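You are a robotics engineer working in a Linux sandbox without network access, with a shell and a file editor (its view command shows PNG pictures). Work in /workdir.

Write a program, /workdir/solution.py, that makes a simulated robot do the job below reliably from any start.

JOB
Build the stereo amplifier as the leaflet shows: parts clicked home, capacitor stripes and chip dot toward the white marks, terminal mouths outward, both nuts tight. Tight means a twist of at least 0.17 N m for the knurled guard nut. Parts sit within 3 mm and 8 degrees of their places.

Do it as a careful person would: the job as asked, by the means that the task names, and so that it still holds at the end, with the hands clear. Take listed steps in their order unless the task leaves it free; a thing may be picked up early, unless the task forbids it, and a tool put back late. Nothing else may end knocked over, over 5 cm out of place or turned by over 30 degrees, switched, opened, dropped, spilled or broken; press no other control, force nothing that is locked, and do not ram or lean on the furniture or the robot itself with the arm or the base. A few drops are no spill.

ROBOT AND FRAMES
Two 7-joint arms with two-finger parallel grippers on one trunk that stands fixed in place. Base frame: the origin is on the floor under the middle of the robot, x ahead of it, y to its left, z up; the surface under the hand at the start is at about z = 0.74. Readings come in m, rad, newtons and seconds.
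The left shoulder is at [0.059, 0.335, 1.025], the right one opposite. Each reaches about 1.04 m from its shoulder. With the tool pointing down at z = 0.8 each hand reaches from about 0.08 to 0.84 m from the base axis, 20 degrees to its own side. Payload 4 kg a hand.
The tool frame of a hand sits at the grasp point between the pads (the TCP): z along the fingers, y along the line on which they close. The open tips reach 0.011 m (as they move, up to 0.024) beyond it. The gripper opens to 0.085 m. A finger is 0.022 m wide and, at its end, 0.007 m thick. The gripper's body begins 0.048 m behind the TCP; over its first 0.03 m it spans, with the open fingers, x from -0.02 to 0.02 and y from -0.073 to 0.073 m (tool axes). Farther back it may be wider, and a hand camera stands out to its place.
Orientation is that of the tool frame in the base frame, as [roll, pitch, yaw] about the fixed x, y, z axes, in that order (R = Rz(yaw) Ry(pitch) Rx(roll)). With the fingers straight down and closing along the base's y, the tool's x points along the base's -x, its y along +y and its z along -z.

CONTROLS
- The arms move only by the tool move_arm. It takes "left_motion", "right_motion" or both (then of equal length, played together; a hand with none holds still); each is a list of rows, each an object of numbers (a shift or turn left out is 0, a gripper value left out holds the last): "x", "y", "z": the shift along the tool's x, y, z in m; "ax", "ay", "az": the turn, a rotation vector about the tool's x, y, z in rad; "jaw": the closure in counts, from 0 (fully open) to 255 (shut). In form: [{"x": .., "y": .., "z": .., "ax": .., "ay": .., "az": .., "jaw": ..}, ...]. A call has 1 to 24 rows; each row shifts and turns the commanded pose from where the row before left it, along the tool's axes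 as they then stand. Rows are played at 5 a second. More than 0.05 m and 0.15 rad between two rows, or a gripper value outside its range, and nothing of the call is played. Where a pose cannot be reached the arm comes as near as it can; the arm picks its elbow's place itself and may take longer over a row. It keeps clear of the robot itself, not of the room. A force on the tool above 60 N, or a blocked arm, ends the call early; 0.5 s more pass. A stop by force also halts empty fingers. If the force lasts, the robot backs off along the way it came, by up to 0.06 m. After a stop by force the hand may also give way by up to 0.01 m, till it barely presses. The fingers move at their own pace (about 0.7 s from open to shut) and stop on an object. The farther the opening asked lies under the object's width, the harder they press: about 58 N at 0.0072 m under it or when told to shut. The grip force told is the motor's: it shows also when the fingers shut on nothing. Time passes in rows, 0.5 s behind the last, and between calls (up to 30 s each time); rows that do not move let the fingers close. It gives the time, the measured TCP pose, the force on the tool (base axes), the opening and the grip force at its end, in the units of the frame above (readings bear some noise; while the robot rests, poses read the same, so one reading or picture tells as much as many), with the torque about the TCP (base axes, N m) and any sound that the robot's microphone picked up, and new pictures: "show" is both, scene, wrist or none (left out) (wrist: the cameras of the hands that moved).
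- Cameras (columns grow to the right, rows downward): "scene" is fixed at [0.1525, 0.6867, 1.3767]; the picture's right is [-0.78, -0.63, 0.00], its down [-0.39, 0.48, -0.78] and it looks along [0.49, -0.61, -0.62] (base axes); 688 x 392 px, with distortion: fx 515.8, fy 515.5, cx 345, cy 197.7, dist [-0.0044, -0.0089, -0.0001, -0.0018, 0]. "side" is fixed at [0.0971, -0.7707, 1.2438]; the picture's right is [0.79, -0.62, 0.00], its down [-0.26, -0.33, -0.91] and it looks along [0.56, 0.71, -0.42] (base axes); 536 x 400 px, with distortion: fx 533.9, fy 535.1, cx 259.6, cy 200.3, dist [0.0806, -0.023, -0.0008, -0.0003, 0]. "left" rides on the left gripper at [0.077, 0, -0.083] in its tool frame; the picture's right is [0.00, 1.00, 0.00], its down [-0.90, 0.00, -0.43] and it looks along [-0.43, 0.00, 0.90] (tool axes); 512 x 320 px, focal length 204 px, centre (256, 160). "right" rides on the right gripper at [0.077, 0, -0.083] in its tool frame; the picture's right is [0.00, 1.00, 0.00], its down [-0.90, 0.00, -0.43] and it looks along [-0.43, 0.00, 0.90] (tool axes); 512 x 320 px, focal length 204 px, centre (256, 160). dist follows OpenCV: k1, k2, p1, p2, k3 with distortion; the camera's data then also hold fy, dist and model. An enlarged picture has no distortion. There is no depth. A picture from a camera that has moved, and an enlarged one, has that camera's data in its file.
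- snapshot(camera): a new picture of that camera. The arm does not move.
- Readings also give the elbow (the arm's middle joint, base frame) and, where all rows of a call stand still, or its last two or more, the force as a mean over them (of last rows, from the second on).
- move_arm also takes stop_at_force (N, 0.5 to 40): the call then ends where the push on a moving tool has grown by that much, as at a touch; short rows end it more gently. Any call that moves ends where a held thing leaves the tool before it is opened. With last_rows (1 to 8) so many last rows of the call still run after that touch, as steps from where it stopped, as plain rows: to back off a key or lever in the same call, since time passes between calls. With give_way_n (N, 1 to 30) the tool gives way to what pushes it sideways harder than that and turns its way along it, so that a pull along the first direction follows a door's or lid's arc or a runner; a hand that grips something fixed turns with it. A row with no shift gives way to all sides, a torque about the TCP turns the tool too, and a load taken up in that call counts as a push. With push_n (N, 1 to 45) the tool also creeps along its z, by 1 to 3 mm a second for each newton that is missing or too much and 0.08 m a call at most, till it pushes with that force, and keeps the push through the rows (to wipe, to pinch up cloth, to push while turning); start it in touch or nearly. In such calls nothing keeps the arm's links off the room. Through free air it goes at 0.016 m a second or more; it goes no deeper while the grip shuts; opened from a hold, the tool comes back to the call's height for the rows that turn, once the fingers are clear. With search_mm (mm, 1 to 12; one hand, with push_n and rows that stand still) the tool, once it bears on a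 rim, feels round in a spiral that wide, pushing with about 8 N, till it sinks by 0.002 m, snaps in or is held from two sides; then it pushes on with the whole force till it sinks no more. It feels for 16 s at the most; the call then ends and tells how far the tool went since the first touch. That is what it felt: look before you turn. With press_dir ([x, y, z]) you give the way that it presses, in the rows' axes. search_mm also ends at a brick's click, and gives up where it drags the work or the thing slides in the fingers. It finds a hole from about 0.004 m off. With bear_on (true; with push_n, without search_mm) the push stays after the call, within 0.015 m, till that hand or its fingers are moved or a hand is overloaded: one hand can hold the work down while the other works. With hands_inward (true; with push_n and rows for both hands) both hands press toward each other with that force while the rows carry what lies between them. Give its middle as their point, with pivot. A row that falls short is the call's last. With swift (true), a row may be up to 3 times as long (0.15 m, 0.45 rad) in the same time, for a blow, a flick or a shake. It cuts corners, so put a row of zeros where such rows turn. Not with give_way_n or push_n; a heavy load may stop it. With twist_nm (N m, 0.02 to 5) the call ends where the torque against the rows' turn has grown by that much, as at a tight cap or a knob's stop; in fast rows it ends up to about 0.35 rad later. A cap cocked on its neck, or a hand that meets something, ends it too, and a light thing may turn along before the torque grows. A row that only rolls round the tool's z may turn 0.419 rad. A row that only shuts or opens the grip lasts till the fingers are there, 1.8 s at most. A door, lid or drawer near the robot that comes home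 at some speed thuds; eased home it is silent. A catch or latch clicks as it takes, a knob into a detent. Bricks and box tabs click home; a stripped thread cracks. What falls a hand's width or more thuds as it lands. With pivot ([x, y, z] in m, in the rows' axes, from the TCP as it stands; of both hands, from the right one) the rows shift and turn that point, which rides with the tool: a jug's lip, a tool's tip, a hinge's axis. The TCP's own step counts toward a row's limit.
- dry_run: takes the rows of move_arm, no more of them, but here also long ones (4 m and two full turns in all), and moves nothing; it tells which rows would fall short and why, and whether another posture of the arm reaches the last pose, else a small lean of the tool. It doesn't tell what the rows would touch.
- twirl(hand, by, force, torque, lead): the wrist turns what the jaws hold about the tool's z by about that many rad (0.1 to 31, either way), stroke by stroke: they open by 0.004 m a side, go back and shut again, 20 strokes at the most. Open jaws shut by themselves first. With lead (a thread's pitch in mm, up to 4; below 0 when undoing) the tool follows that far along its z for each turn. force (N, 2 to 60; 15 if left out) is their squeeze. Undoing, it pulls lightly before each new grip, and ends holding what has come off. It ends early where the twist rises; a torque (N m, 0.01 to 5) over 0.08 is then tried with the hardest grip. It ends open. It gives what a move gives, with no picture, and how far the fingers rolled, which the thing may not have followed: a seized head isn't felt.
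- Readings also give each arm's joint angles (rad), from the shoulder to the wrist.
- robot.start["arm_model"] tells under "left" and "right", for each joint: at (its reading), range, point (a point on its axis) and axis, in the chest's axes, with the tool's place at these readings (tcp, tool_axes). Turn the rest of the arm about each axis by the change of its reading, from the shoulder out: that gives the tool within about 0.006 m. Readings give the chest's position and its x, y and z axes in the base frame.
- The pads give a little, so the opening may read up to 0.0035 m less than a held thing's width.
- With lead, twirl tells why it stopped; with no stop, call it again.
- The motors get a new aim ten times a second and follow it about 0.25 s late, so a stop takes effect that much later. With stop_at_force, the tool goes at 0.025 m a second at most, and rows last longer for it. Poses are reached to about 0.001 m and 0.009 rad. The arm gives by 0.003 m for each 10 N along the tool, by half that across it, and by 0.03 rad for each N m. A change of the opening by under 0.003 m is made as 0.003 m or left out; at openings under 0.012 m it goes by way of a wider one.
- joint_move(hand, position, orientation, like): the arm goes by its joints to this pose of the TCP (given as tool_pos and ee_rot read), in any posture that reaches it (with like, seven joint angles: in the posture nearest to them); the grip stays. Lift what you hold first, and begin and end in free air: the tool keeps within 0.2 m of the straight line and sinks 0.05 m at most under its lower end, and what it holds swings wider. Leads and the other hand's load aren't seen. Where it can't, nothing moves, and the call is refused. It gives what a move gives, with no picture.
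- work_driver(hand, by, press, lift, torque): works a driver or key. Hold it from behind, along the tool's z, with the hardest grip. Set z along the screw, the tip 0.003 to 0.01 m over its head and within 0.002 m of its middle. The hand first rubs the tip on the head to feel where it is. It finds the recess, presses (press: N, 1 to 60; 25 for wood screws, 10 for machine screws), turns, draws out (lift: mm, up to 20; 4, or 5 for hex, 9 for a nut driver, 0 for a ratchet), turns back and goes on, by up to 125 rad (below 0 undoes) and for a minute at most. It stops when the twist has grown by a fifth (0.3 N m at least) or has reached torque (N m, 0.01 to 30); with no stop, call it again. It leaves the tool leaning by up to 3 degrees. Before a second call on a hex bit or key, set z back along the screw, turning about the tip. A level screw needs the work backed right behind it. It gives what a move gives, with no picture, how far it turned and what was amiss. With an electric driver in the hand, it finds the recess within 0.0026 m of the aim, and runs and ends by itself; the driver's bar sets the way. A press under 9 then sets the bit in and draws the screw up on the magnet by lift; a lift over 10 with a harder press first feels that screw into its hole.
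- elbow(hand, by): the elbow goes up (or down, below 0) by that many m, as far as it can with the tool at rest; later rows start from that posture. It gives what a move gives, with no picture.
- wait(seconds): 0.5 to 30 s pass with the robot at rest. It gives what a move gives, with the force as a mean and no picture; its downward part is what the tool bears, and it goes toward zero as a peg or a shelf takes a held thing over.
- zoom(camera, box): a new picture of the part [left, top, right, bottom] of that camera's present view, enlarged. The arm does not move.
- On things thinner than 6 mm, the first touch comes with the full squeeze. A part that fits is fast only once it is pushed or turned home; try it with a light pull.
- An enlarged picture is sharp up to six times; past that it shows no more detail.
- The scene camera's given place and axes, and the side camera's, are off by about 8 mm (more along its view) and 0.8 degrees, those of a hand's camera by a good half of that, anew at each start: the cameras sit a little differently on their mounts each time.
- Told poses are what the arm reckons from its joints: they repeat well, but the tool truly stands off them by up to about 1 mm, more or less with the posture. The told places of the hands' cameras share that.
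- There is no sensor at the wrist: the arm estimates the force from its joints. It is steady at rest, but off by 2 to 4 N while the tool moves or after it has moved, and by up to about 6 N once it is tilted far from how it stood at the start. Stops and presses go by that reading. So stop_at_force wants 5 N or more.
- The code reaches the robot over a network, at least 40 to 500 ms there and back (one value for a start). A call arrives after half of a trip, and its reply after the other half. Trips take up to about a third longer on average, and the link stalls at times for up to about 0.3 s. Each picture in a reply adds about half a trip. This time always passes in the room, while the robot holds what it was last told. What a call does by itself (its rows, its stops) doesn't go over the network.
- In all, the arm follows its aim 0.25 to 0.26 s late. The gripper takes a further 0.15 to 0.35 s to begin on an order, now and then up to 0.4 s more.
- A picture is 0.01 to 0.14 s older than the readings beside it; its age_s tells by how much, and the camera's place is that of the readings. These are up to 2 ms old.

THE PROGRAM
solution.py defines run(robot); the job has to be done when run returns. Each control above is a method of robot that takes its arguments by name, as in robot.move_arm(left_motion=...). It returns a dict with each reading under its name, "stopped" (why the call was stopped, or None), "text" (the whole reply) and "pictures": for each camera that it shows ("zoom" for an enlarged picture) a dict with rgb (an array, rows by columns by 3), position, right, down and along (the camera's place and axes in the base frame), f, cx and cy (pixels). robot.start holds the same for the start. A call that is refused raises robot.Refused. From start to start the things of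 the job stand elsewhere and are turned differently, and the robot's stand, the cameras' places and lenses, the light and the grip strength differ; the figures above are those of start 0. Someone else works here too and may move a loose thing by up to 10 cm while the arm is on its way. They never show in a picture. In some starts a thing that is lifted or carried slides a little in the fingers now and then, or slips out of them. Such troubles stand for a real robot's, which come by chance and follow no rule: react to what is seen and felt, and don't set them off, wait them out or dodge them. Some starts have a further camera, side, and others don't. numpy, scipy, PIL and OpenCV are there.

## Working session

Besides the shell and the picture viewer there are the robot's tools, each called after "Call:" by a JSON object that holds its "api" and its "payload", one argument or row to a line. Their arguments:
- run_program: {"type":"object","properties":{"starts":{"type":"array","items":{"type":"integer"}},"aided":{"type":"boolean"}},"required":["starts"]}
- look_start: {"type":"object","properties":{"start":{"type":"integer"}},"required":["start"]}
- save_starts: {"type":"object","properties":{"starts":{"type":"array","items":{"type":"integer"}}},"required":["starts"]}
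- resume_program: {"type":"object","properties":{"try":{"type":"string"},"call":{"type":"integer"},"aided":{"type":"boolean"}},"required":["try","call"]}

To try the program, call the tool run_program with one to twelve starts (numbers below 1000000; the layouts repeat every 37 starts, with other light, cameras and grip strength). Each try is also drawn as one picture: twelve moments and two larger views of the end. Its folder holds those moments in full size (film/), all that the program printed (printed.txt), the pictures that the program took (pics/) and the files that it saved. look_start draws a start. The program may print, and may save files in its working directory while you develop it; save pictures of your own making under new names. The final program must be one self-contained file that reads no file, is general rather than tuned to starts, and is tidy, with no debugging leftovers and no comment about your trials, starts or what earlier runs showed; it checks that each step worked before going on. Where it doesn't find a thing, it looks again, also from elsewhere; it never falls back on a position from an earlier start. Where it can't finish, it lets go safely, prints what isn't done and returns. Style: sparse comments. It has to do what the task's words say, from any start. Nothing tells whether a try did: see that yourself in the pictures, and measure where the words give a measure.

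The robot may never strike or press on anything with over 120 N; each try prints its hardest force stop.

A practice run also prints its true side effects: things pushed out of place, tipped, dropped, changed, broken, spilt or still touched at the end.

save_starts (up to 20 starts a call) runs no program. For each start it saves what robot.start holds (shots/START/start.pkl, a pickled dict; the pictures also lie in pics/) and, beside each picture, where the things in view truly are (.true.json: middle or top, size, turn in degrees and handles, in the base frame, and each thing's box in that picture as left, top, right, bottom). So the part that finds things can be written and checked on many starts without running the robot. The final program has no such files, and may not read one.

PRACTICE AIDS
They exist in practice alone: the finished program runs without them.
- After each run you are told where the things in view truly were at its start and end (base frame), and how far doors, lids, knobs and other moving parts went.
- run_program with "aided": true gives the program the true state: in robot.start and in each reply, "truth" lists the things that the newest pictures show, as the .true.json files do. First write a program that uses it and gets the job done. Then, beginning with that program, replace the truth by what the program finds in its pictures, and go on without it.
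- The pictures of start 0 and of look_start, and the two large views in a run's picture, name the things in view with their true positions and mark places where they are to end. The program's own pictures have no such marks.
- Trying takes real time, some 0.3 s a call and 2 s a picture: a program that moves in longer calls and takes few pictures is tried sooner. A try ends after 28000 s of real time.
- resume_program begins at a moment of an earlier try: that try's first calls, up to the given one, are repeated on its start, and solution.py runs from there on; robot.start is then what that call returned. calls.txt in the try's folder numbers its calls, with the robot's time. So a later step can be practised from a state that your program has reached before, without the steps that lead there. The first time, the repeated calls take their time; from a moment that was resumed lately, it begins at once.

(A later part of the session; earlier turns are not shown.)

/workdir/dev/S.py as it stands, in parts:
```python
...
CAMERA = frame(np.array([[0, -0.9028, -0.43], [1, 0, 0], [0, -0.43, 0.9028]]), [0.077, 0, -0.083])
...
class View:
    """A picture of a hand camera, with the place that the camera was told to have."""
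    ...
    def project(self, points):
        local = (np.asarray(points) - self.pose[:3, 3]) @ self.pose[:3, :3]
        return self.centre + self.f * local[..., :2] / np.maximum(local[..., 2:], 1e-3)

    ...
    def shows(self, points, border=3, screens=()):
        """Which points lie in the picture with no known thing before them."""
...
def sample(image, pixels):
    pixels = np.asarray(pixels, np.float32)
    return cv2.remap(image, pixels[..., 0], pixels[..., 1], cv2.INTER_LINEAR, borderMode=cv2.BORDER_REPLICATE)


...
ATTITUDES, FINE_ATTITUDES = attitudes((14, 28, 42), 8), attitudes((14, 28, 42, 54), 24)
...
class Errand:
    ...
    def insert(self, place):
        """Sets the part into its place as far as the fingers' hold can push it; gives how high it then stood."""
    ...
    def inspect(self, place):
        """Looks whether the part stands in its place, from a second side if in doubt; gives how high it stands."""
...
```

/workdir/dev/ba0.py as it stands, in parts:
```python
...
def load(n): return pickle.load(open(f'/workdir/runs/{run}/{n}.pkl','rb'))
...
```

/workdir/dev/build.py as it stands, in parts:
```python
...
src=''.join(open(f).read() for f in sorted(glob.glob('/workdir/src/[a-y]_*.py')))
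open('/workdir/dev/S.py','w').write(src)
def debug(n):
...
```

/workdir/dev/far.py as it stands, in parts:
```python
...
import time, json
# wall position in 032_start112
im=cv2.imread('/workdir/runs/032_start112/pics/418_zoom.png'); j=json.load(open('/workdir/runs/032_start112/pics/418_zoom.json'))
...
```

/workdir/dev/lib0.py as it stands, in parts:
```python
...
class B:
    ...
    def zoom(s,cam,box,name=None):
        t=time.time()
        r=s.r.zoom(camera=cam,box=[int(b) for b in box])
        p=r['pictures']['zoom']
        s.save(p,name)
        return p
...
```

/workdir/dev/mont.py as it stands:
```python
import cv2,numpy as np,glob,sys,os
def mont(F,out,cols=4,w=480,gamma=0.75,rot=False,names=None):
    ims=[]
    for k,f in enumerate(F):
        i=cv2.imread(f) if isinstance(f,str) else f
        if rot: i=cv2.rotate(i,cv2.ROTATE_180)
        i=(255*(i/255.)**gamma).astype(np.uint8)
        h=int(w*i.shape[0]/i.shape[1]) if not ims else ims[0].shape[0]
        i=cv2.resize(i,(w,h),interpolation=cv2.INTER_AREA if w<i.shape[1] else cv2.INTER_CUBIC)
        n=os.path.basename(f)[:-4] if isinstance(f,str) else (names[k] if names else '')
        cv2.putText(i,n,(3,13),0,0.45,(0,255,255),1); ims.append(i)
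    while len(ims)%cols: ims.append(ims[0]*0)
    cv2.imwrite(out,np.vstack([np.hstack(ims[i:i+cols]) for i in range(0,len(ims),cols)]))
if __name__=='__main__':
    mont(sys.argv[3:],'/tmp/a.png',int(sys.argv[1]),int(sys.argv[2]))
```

View /tmp/a.png

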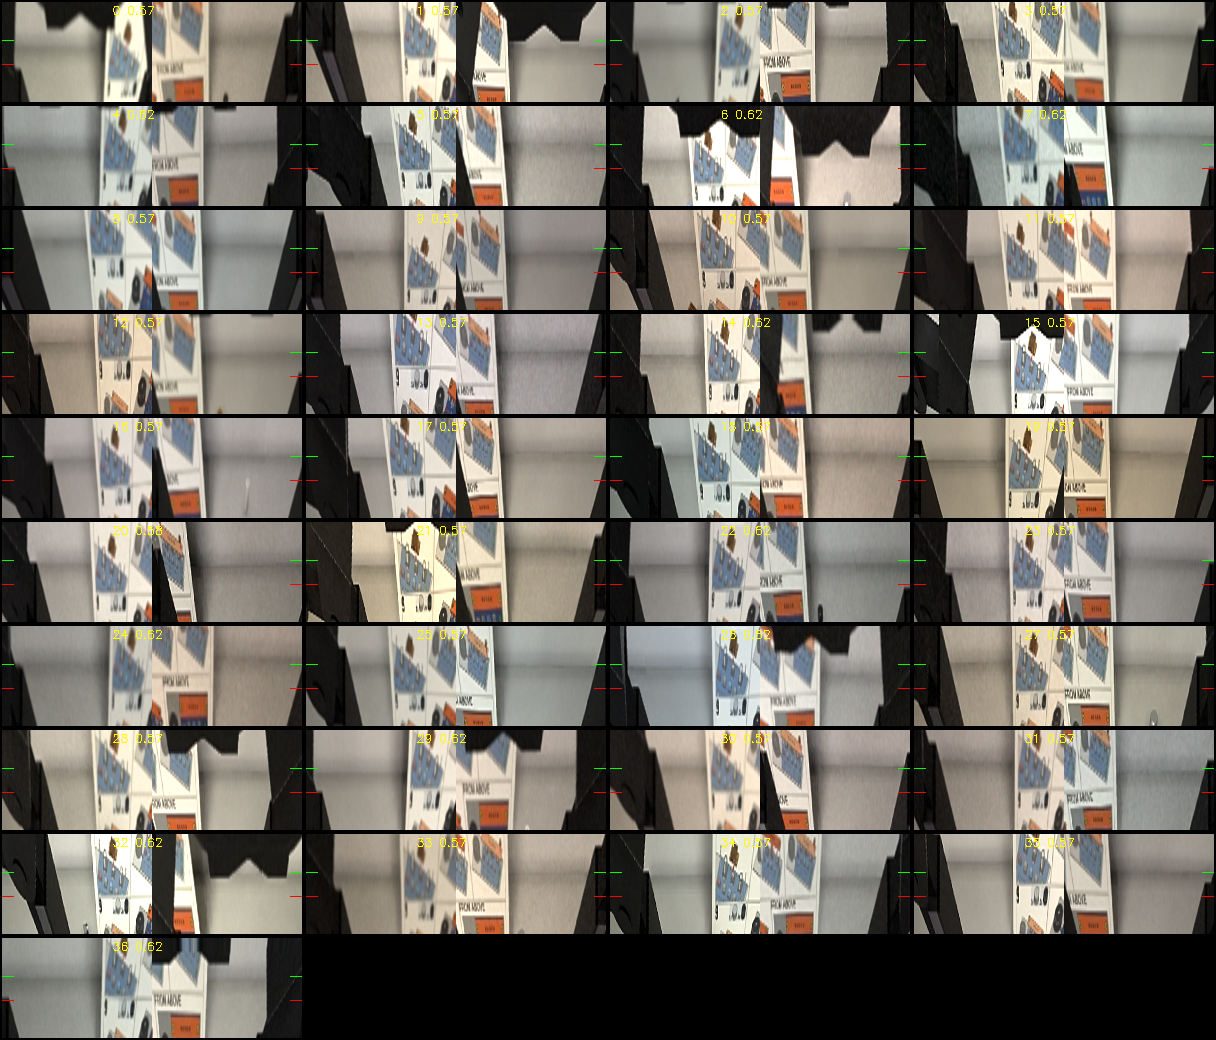

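```bash
cd /workdir; cat > dev/zm.py <<'E'
"""zm.py RUN FIRST STEP: montage of the program's pictures"""
import cv2,glob,json,sys,numpy as np
run,first,step=sys.argv[1],int(sys.argv[2]),int(sys.argv[3])
num=lambda f:int(f.split('/')[-1].split('_')[0])
fs=sorted(glob.glob(f'/workdir/runs/{run}/pics/*zoom.png'),key=num); print(len(fs),num(fs[-1]))
fs=[f for f in fs if num(f)>=first][::step][:48]
ims=[]
for f in fs:
    im=cv2.resize(cv2.imread(f),(240,150),interpolation=cv2.INTER_AREA); j=json.load(open(f[:-4]+'.json'))
    cv2.putText(im,str(num(f))+' %.2f %.2f %.2f'%tuple(j['position']),(2,12),0,0.42,(0,255,255),1); ims.append(im)
while len(ims)%6: ims.append(0*ims[0])
cv2.imwrite('/tmp/a.png',np.vstack([np.hstack(ims[i:i+6]) for i in range(0,len(ims),6)]))
E
python3 dev/zm.py 032_start120 2650 2; ls runs/032_start120/film; python3 - <<'E'
L=[l.split() for l in open('/workdir/runs/032_start120/calls.txt')]
print(' '.join(f"{l[0]}:{float(l[1]):.0f}{l[3][:2]}" for l in L if l[3] in('twirl','joint_move','elbow')))
print(' '.join(f"{l[0]}:{float(l[1]):.0f}{l[3][0]}" for l in L[-260:]))
E
```

```text
610 3309
00_0s.png
01_82s.png
02_223s.png
03_445s.png
04_858s.png
05_1178s.png
06_1789s.png
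07_2461s.png
08_3076s.png
09_3593s.png
10_4415s.png
11_4939s.png
468:682jo 561:823jo 683:996el 758:1121el 1013:1520jo 1096:1654jo 1150:1742jo 1478:2260tw 1483:2337tw 1488:2395tw 1489:2409tw 1576:2531el 1610:2635tw 1612:2708tw 1617:2752tw 1618:2766tw 2253:3625jo 2266:3652jo
3021:4672w 3022:4672z 3023:4672d 3024:4675m 3025:4676w 3026:4676z 3027:4676d 3028:4679m 3029:4680w 3030:4680z 3031:4681d 3032:4683m 3033:4684w 3034:4685z 3035:4685d 3036:4689m 3037:4690w 3038:4691z 3039:4691d 3040:4694m 3041:4695w 3042:4695z 3043:4696d 3044:4699m 3045:4700w 3046:4701z 3047:4701d 3048:4704m 3049:4705w 3050:4705z 3051:4706d 3052:4709m 3053:4710m 3054:4710d 3055:4713m 3056:4714w 3057:4714z 3058:4715d 3059:4716m 3060:4717w 3061:4717z 3062:4718d 3063:4720m 3064:4721w 3065:4721z 3066:4721d 3067:4724m 3068:4725w 3069:4726z 3070:4726d 3071:4728m 3072:4729w 3073:4729z 3074:4730d 3075:4732m 3076:4733w 3077:4733z 3078:4734d 3079:4737m 3080:4738w 3081:4739z 3082:4739d 3083:4743m 3084:4744w 3085:4744z 3086:4745d 3087:4748m 3088:4749w 3089:4749z 3090:4750d 3091:4753m 3092:4754m 3093:4754d 3094:4758m 3095:4759w 3096:4759z 3097:4760d 3098:4761m 3099:4762w 3100:4762z 3101:4762d 3102:4765m 3103:4766w 3104:4766z 3105:4767d 3106:4769m 3107:4770w 3108:4770z 3109:4771d 3110:4773m 3111:4774w 3112:4774z 3113:4774d 3114:4778m 3115:4780m 3116:4780d 3117:4783m 3118:4784w 3119:4784z 3120:4784d 3121:4785m 3122:4786w 3123:4787z 3124:4787d 3125:4789m 3126:4790w 3127:4790z 3128:4791d 3129:4793m 3130:4794w 3131:4795z 3132:4795d 3133:4798m 3134:4799w 3135:4799z 3136:4800d 3137:4802m 3138:4804m 3139:4804d 3140:4806m 3141:4807w 3142:4807z 3143:4808d 3144:4809m 3145:4810w 3146:4810z 3147:4810d 3148:4812m 3149:4814w 3150:4814z 3151:4814d 3152:4817m 3153:4818w 3154:4818z 3155:4818d 3156:4821m 3157:4822m 3158:4823d 3159:4826m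 3160:4827w 3161:4827z 3162:4828d 3163:4830m 3164:4831w 3165:4831z 3166:4831d 3167:4834m 3168:4835w 3169:4835z 3170:4835d 3171:4837m 3172:4839w 3173:4839z 3174:4839d 3175:4842m 3176:4844m 3177:4844d 3178:4847m 3179:4848w 3180:4848z 3181:4848d 3182:4849m 3183:4850m 3184:4851d 3185:4852m 3186:4853w 3187:4853z 3188:4854d 3189:4855m 3190:4856w 3191:4856z 3192:4856d 3193:4859m 3194:4860w 3195:4860z 3196:4860d 3197:4863m 3198:4864w 3199:4864z 3200:4865d 3201:4868m 3202:4869m 3203:4869d 3204:4872m 3205:4874w 3206:4874z 3207:4874d 3208:4875m 3209:4876m 3210:4877d 3211:4878m 3212:4880w 3213:4880z 3214:4880d 3215:4881m 3216:4882w 3217:4882z 3218:4883d 3219:4886m 3220:4887w 3221:4887z 3222:4888d 3223:4890m 3224:4891w 3225:4891z 3226:4892d 3227:4895m 3228:4896m 3229:4896d 3230:4899m 3231:4900m 3232:4900d 3233:4901m 3234:4902m 3235:4902d 3236:4903m 3237:4904m 3238:4904d 3239:4906m 3240:4906m 3241:4907d 3242:4908m 3243:4909m 3244:4909d 3245:4910m 3246:4911m 3247:4911d 3248:4912m 3249:4913m 3250:4913d 3251:4914m 3252:4915m 3253:4915d 3254:4916m 3255:4918m 3256:4918d 3257:4919m 3258:4920m 3259:4920d 3260:4921m 3261:4922m 3262:4922d 3263:4923m 3264:4924m 3265:4924d 3266:4925m 3267:4926m 3268:4926d 3269:4928m 3270:4928m 3271:4929d 3272:4930m 3273:4931m 3274:4931d 3275:4932m 3276:4933m 3277:4933d 3278:4936m 3279:4937d 3280:4938m
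```

View /tmp/a.png

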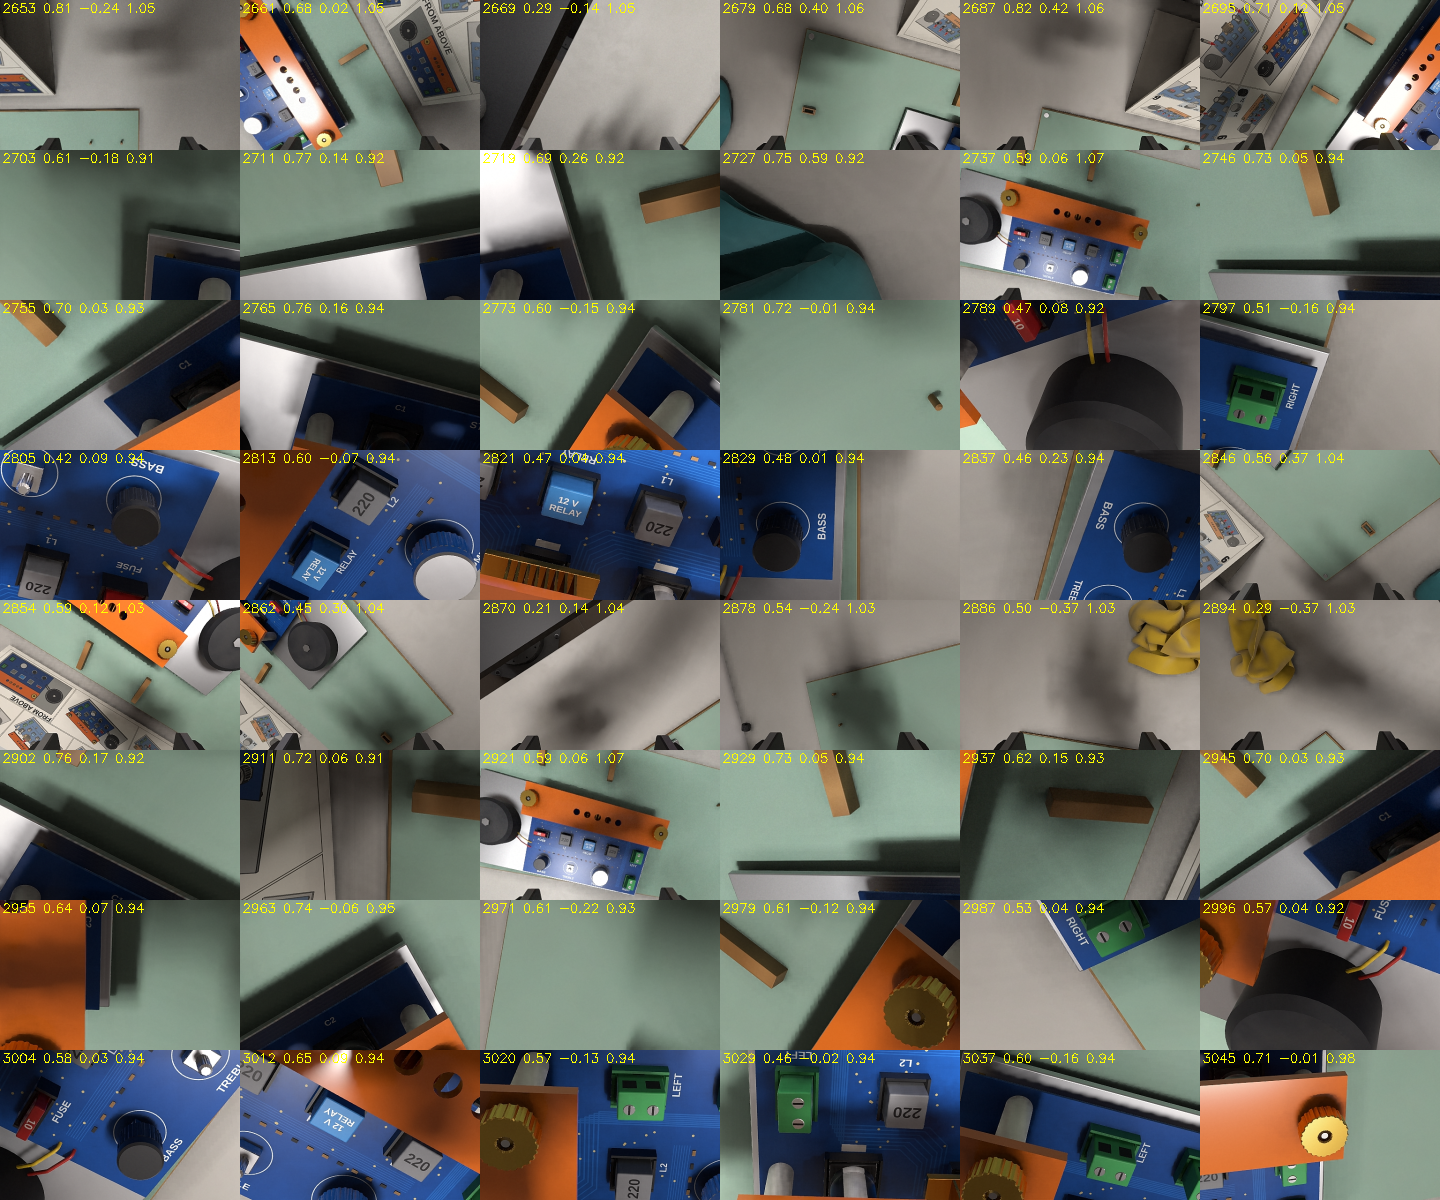

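```bash
cd /workdir; python3 dev/zm.py 032_start120 1690 2; cp /tmp/a.png /tmp/b.png; cat > /tmp/m.py <<'E'
import sys; sys.path.insert(0,'/workdir/dev')
from rl import *
import json
fs=sorted(glob.glob('/workdir/runs/032_start120/pics/*zoom.png'),key=lambda f:int(f.split('/')[-1].split('_')[0]))
X,Y=np.meshgrid(np.arange(1.03,0.72,-0.001),np.arange(0.0,-0.45,-0.001),indexing='ij'); P=np.stack([X,Y,0*X+0.745],-1); tiles=[]
for f in fs:
    j=json.load(open(f[:-4]+'.json')); im=cv2.imread(f); v=View(dict(rgb=im,**j))
    if int(f.split('/')[-1].split('_')[0])>1600 and j['position'][2]>1.0 and v.shows(P.reshape(-1,3)[::37]).mean()>0.33:
        top=sample(im,v.project(P))*v.shows(P.reshape(-1,3)).reshape(X.shape)[...,None]; top=cv2.resize(top.astype(np.uint8),None,fx=.7,fy=.7)
        cv2.putText(top,f.split('/')[-1][:4],(2,12),0,0.45,(0,255,255),1); tiles.append(top)
print(len(tiles)); tiles=tiles[:16]
while len(tiles)%4: tiles.append(0*tiles[0])
cv2.imwrite('/tmp/a.png',np.vstack([np.hstack(tiles[i:i+4]) for i in range(0,len(tiles),4)]))
E
cd dev; python3 /tmp/m.py
```

```text
610 3309
15
```

View /tmp/b.png

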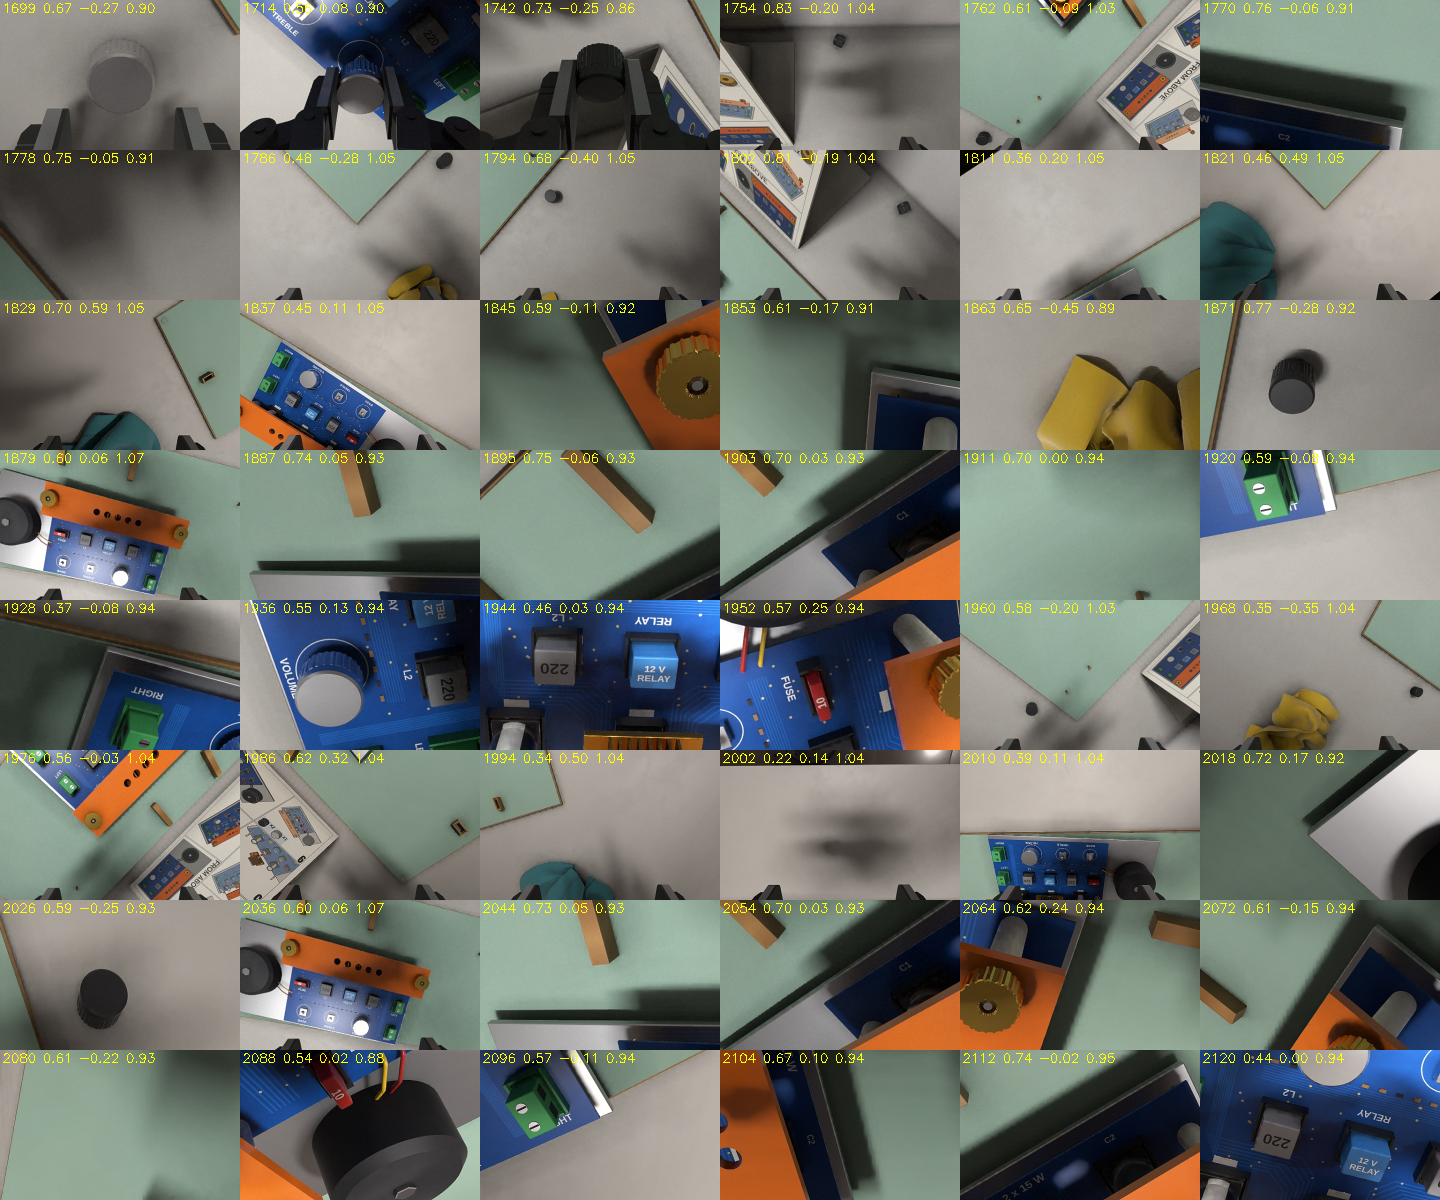

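View /tmp/a.png

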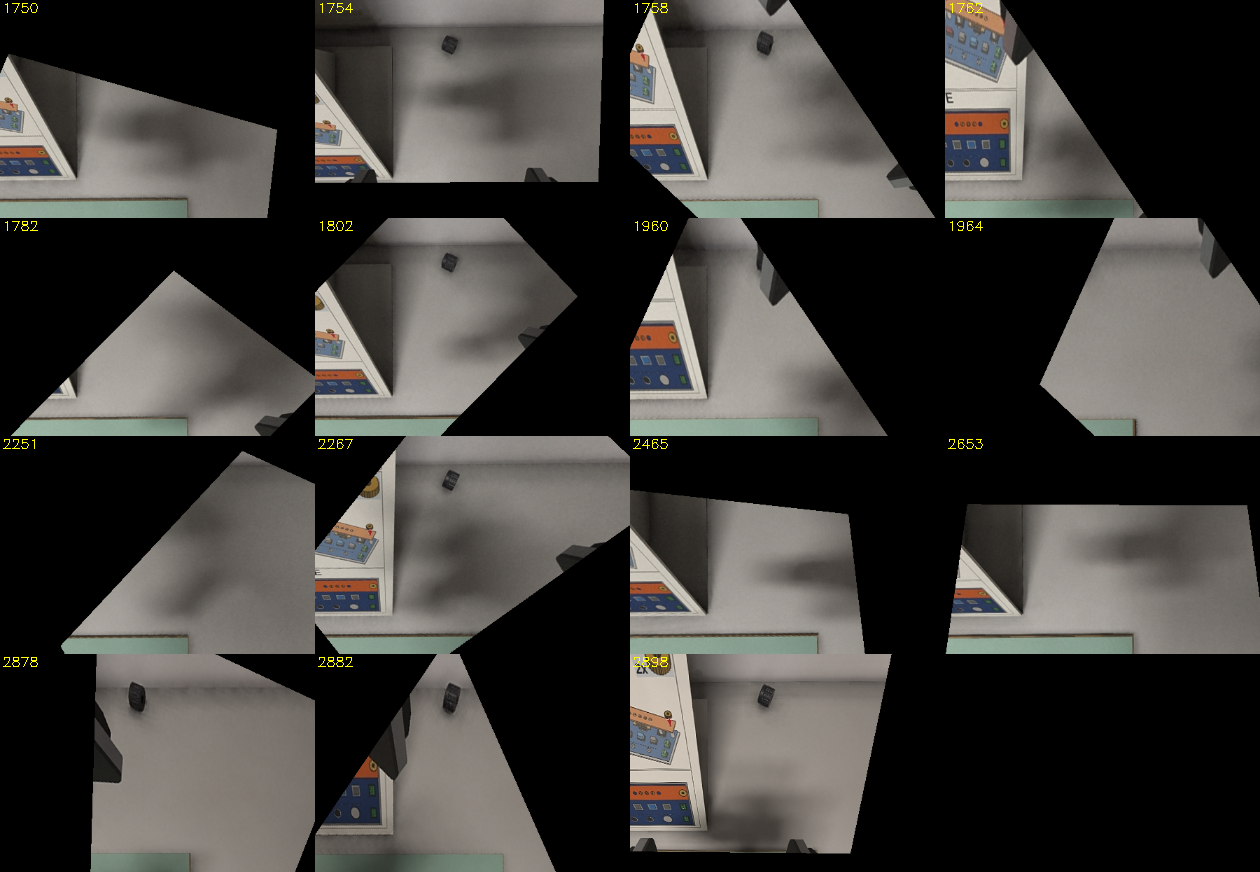

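```bash
cd /workdir; python3 dev/zm.py 032_start120 3140 1; grep -l "FOLLOW" runs/02[5-9]*/log.txt runs/03*/log.txt | while read f; do echo $f $(grep -c FOLLOW $f); done; grep -h -A1 "FOLLOW" runs/02[7-9]*/log.txt runs/03*/log.txt | cut -c1-330 | head -30
```

```text
610 3309
```

View /tmp/a.png

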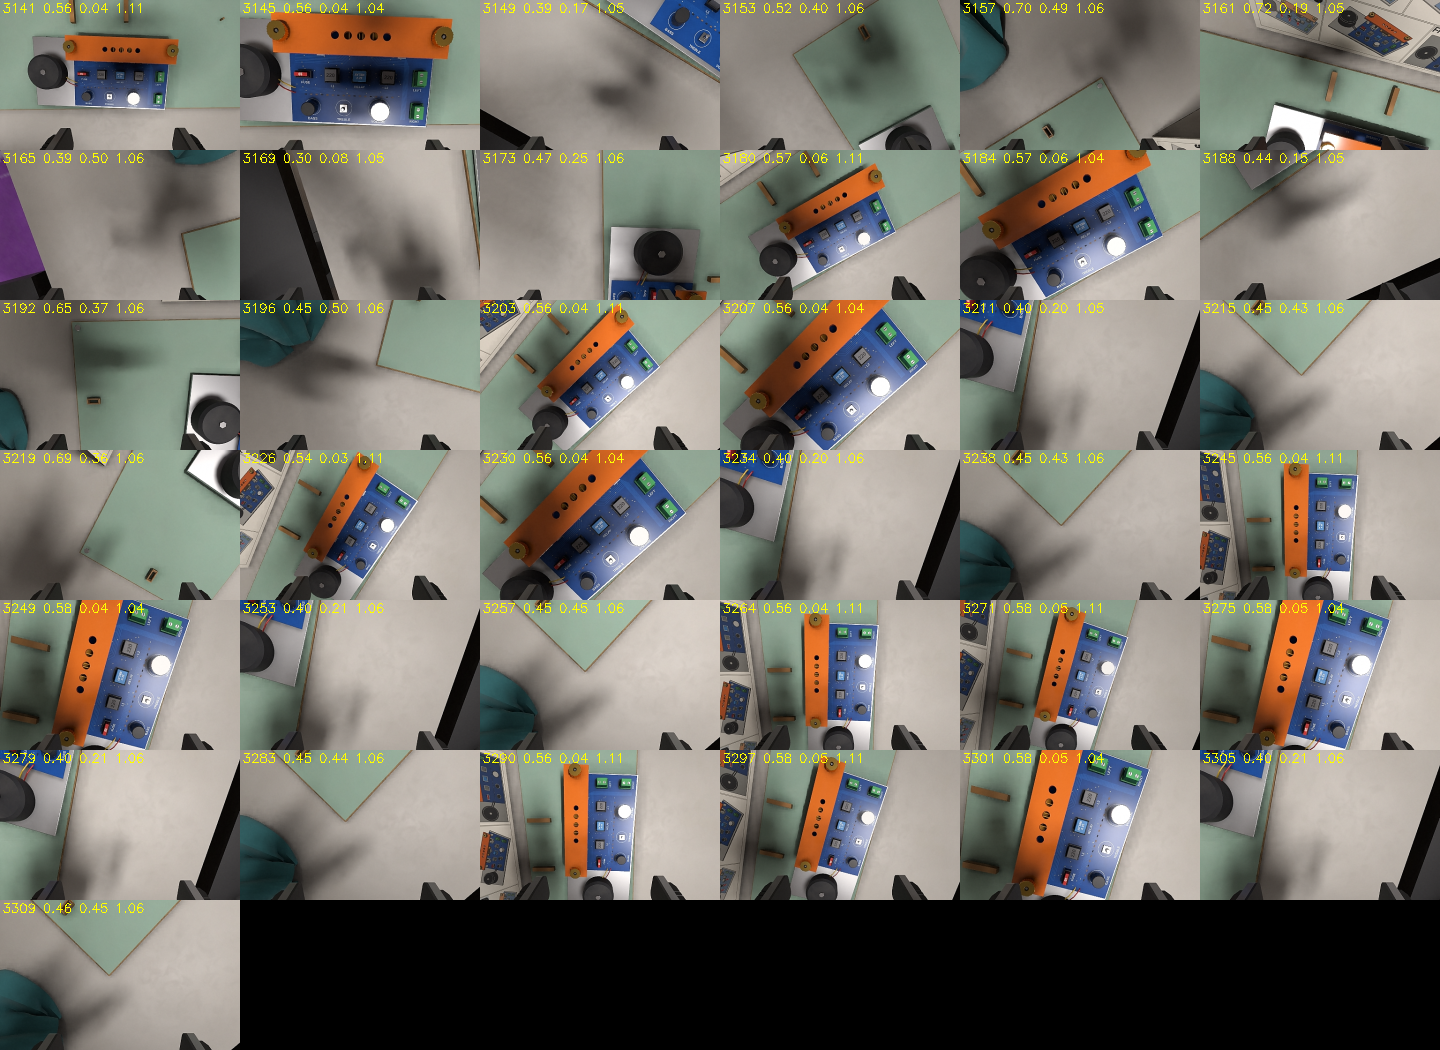

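```bash
cd /workdir; python3 - <<'E'
import json,glob,numpy as np,cv2
from scipy.spatial.transform import Rotation
np.set_printoptions(precision=1,suppress=True,linewidth=200)
num=lambda f:int(f.split('/')[-1].split('_')[0])
import sys; sys.path.insert(0,'dev')
from S import ATTITUDES, CAMERA
out=[]
for f in sorted(glob.glob('runs/032_start120/pics/*zoom.json'),key=num):
    j=json.load(open(f)); p=np.array(j['position']); R=np.stack([j['right'],j['down'],j['along']],1)@CAMERA[:3,:3].T
    if p[2]>1.0 and num(f)>1700 and p[1]>0.25:
        k=(ATTITUDES*R).sum((1,2)).argmax(); e=Rotation.from_matrix(R@ATTITUDES[k].T).as_rotvec()*1e3
        out.append(f'{num(f)} {p*1e3} mrad {e}')
print('\n'.join(out))
E
```

```text
1817 [ 666.4  380.4 1054.7] mrad [ 3.1 -2.  -8.1]
1821 [ 462.2  492.7 1054.3] mrad [ 1.8 -4.7 -0.4]
1829 [ 703.3  587.9 1054.7] mrad [ 5.8 -2.9 -6.2]
1833 [ 306.6  312.7 1053.5] mrad [ 5.  -1.3 -1.6]
1841 [ 810.6  373.  1046.5] mrad [ 1.  -1.6 -3. ]
1980 [ 296.6  290.  1031.6] mrad [ 4.5 -2.9 -1.1]
1986 [ 620.   320.2 1036.7] mrad [ 4.8 -7.9 -2. ]
1990 [ 636.5  519.6 1042. ] mrad [  5.   -3.5 -10. ]
1994 [ 344.   503.9 1044.9] mrad [ 2.3 -4.6 -5. ]
1998 [ 276.3  393.2 1050.4] mrad [ 4.1 -2.9 -6.7]
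2221 [ 672.8  451.5 1038.6] mrad [ 9.7 -4.5 -3. ]
2225 [ 400.4  385.2 1045.4] mrad [ 6.3 -8.7 -2.9]
2229 [ 432.2  564.4 1046.5] mrad [ 5.2 -7.1 -5.1]
2233 [ 728.9  612.3 1035.5] mrad [ 8.8 -4.3 -8.6]
2426 [ 468.7  327.9 1033.1] mrad [ 6.2 -2.7 -1.5]
2442 [ 789.7  317.6 1047.2] mrad [ 4.5 -3.8 -7.5]
2447 [ 713.9  466.9 1039.7] mrad [10.7 -3.9 -4.5]
2679 [ 679.2  404.5 1055.1] mrad [ 7.5 -4.2 -7.2]
2683 [ 452.4  477.4 1055.8] mrad [ 7.8 -4.8 -9.2]
2687 [ 819.2  424.1 1055.7] mrad [ 6.9 -2.6 -4.8]
2691 [ 316.9  348.3 1054. ] mrad [ 5.9 -3.1 -7.3]
2846 [ 561.5  365.8 1037.7] mrad [  8.7  -3.5 -11.3]
2850 [ 364.7  468.7 1047. ] mrad [ 7.4 -0.6 -7.9]
2858 [ 663.   444.8 1025.6] mrad [  9.   -4.5 -11.2]
2862 [ 451.5  296.4 1037.2] mrad [ 6.7 -1.1 -4.8]
2866 [ 295.   391.6 1054.3] mrad [ 9.  -0.3 -8.4]
3106 [ 664.3  445.3 1039.1] mrad [  5.7  -3.7 -11. ]
3110 [ 392.3  369.6 1046. ] mrad [ 2.  -4.1 -8.4]
3114 [ 433.9  558.1 1047.4] mrad [ 2.3 -4.1 -8.2]
3118 [ 731.1  594.8 1036.1] mrad [ 8.3 -4.2 -9.4]
3153 [ 518.2  396.1 1055.7] mrad [ 8.6 -2.8 -8.4]
3157 [ 698.6  494.1 1056.6] mrad [ 9.  -2.9 -8.3]
3165 [ 393.3  503.1 1055.2] mrad [  7.6  -5.1 -12.2]
3173 [ 472.3  254.2 1055.3] mrad [  6.4  -0.7 -11.6]
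3192 [ 652.8  373.7 1056.5] mrad [  6.5  -3.2 -11. ]
3196 [ 451.8  503.8 1056.4] mrad [ 4.9 -3.5 -8.4]
3215 [ 453.5  434.5 1057.5] mrad [  5.6  -6.4 -13.5]
3219 [ 687.1  362.1 1057.6] mrad [ 9.6 -3.  -6.5]
3238 [ 454.1  434.9 1057.5] mrad [  5.2  -1.7 -12.8]
3257 [ 453.2  445.5 1057.7] mrad [  4.6  -6.3 -12.5]
3283 [ 454.   443.6 1057.3] mrad [  7.6  -0.9 -10.4]
3309 [ 464.1  445.  1057.9] mrad [  7.2  -0.4 -10.4]
```

```bash
cd /workdir; cp -r src src_032; cd dev; python3 - <<'E'
from ed import *
import inspect; print(inspect.getsource(sub))
E
cat dv.py | head -40
```

```text
def sub(p,*pairs):
    p='/workdir/src/'+p; s=open(p).read()
    for a,b in pairs:
        assert s.count(a)==1,(p,a,s.count(a))
        s=s.replace(a,b)
    open(p,'w').write(s)

from S import *
import pickle,glob
def load(run,n): return pickle.load(open(f'/workdir/runs/{run}/{n}.pkl','rb'))
def draw(view,items,scale=2,crop=None,gamma=1):
    im=cv2.resize((255*(view.rgb[...,::-1]/255.)**gamma).astype(np.uint8),None,fx=scale,fy=scale,interpolation=cv2.INTER_CUBIC)
    for k,(shape,pose) in enumerate(items):
        e=Edges(view,shape,pose,0.6*MM)
        if not len(e.points): continue
        for p,s in zip(view.project(apply(pose,e.points)),e.support(pose)):
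            cv2.circle(im,tuple(int(x) for x in np.round(((p+.5)*scale-.5)*8)),6,(0,255,0) if s>.4 else (0,0,255),-1,cv2.LINE_AA,3)
    if crop is not None:
        c=((view.project(crop[0])+.5)*scale).astype(int); r=int(crop[1]*view.scale(crop[0])*scale)
        im=cv2.getRectSubPix(im,(2*r,2*r),tuple(map(float,c)))
    return im
def fit_params(make,p0,groups,free,iters=(1.5,1.0,0.7,0.5,0.4,0.4),sig=2.0):
    """groups: list of [views,pose]; joint GN on params and poses"""
    p={k:v+(0.0137*(1+i%3) if k in free else 0) for i,(k,v) in enumerate(p0.items())}
    for reach in iters:
        sh=make(p); alt={}
        for k in free:
            for d in (1e-3,-1e-3):
                a=make({**p,k:p[k]+d})
                if len(a.edge)==len(sh.edge): alt[k]=(a.edge-sh.edge)/d; break
        for k in free: alt.setdefault(k,0*sh.edge)
        n=len(free); A=np.eye(n)/sig**2; b=np.zeros(n); keep=[]
        for G in groups:
            G[1]=fit(G[0],sh,G[1],(reach,),prior=G[2] if len(G)>2 else None).pose
            H=np.zeros((6+n,6+n)); g=np.zeros(6+n); H[:6,:6]+=stiffness(2*MM,.15)
            if len(G)>2: H[:6,:6]+=G[2][1]
            for v in G[0]:
                e=Edges(v,sh,G[1],reach*MM)
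                if not len(e.points): continue
                J=e.rates(G[1]); J=np.c_[J,np.stack([(J[:,:3]*alt[k][e.index]).sum(1) for k in free],1)]
                w=e.weights(e.misses(G[1]),reach*MM*.5); H+=J.T@(J*w[:,None]); g+=J.T@(w*e.misses(G[1]))
            K=np.linalg.solve(H[:6,:6],np.c_[H[:6,6:],g[:6]])
            A+=H[6:,6:]-H[6:,:6]@K[:,:-1]; b+=g[6:]-H[6:,:6]@K[:,-1]; keep.append(K)
        d=np.linalg.solve(A,b)
        for k,x in zip(free,d): p[k]+=x
        for G,K in zip(groups,keep): G[1]=nudged(G[1],K[:,-1]-K[:,:-1]@d)
    sd=np.sqrt(np.diag(np.linalg.inv(A)))
```

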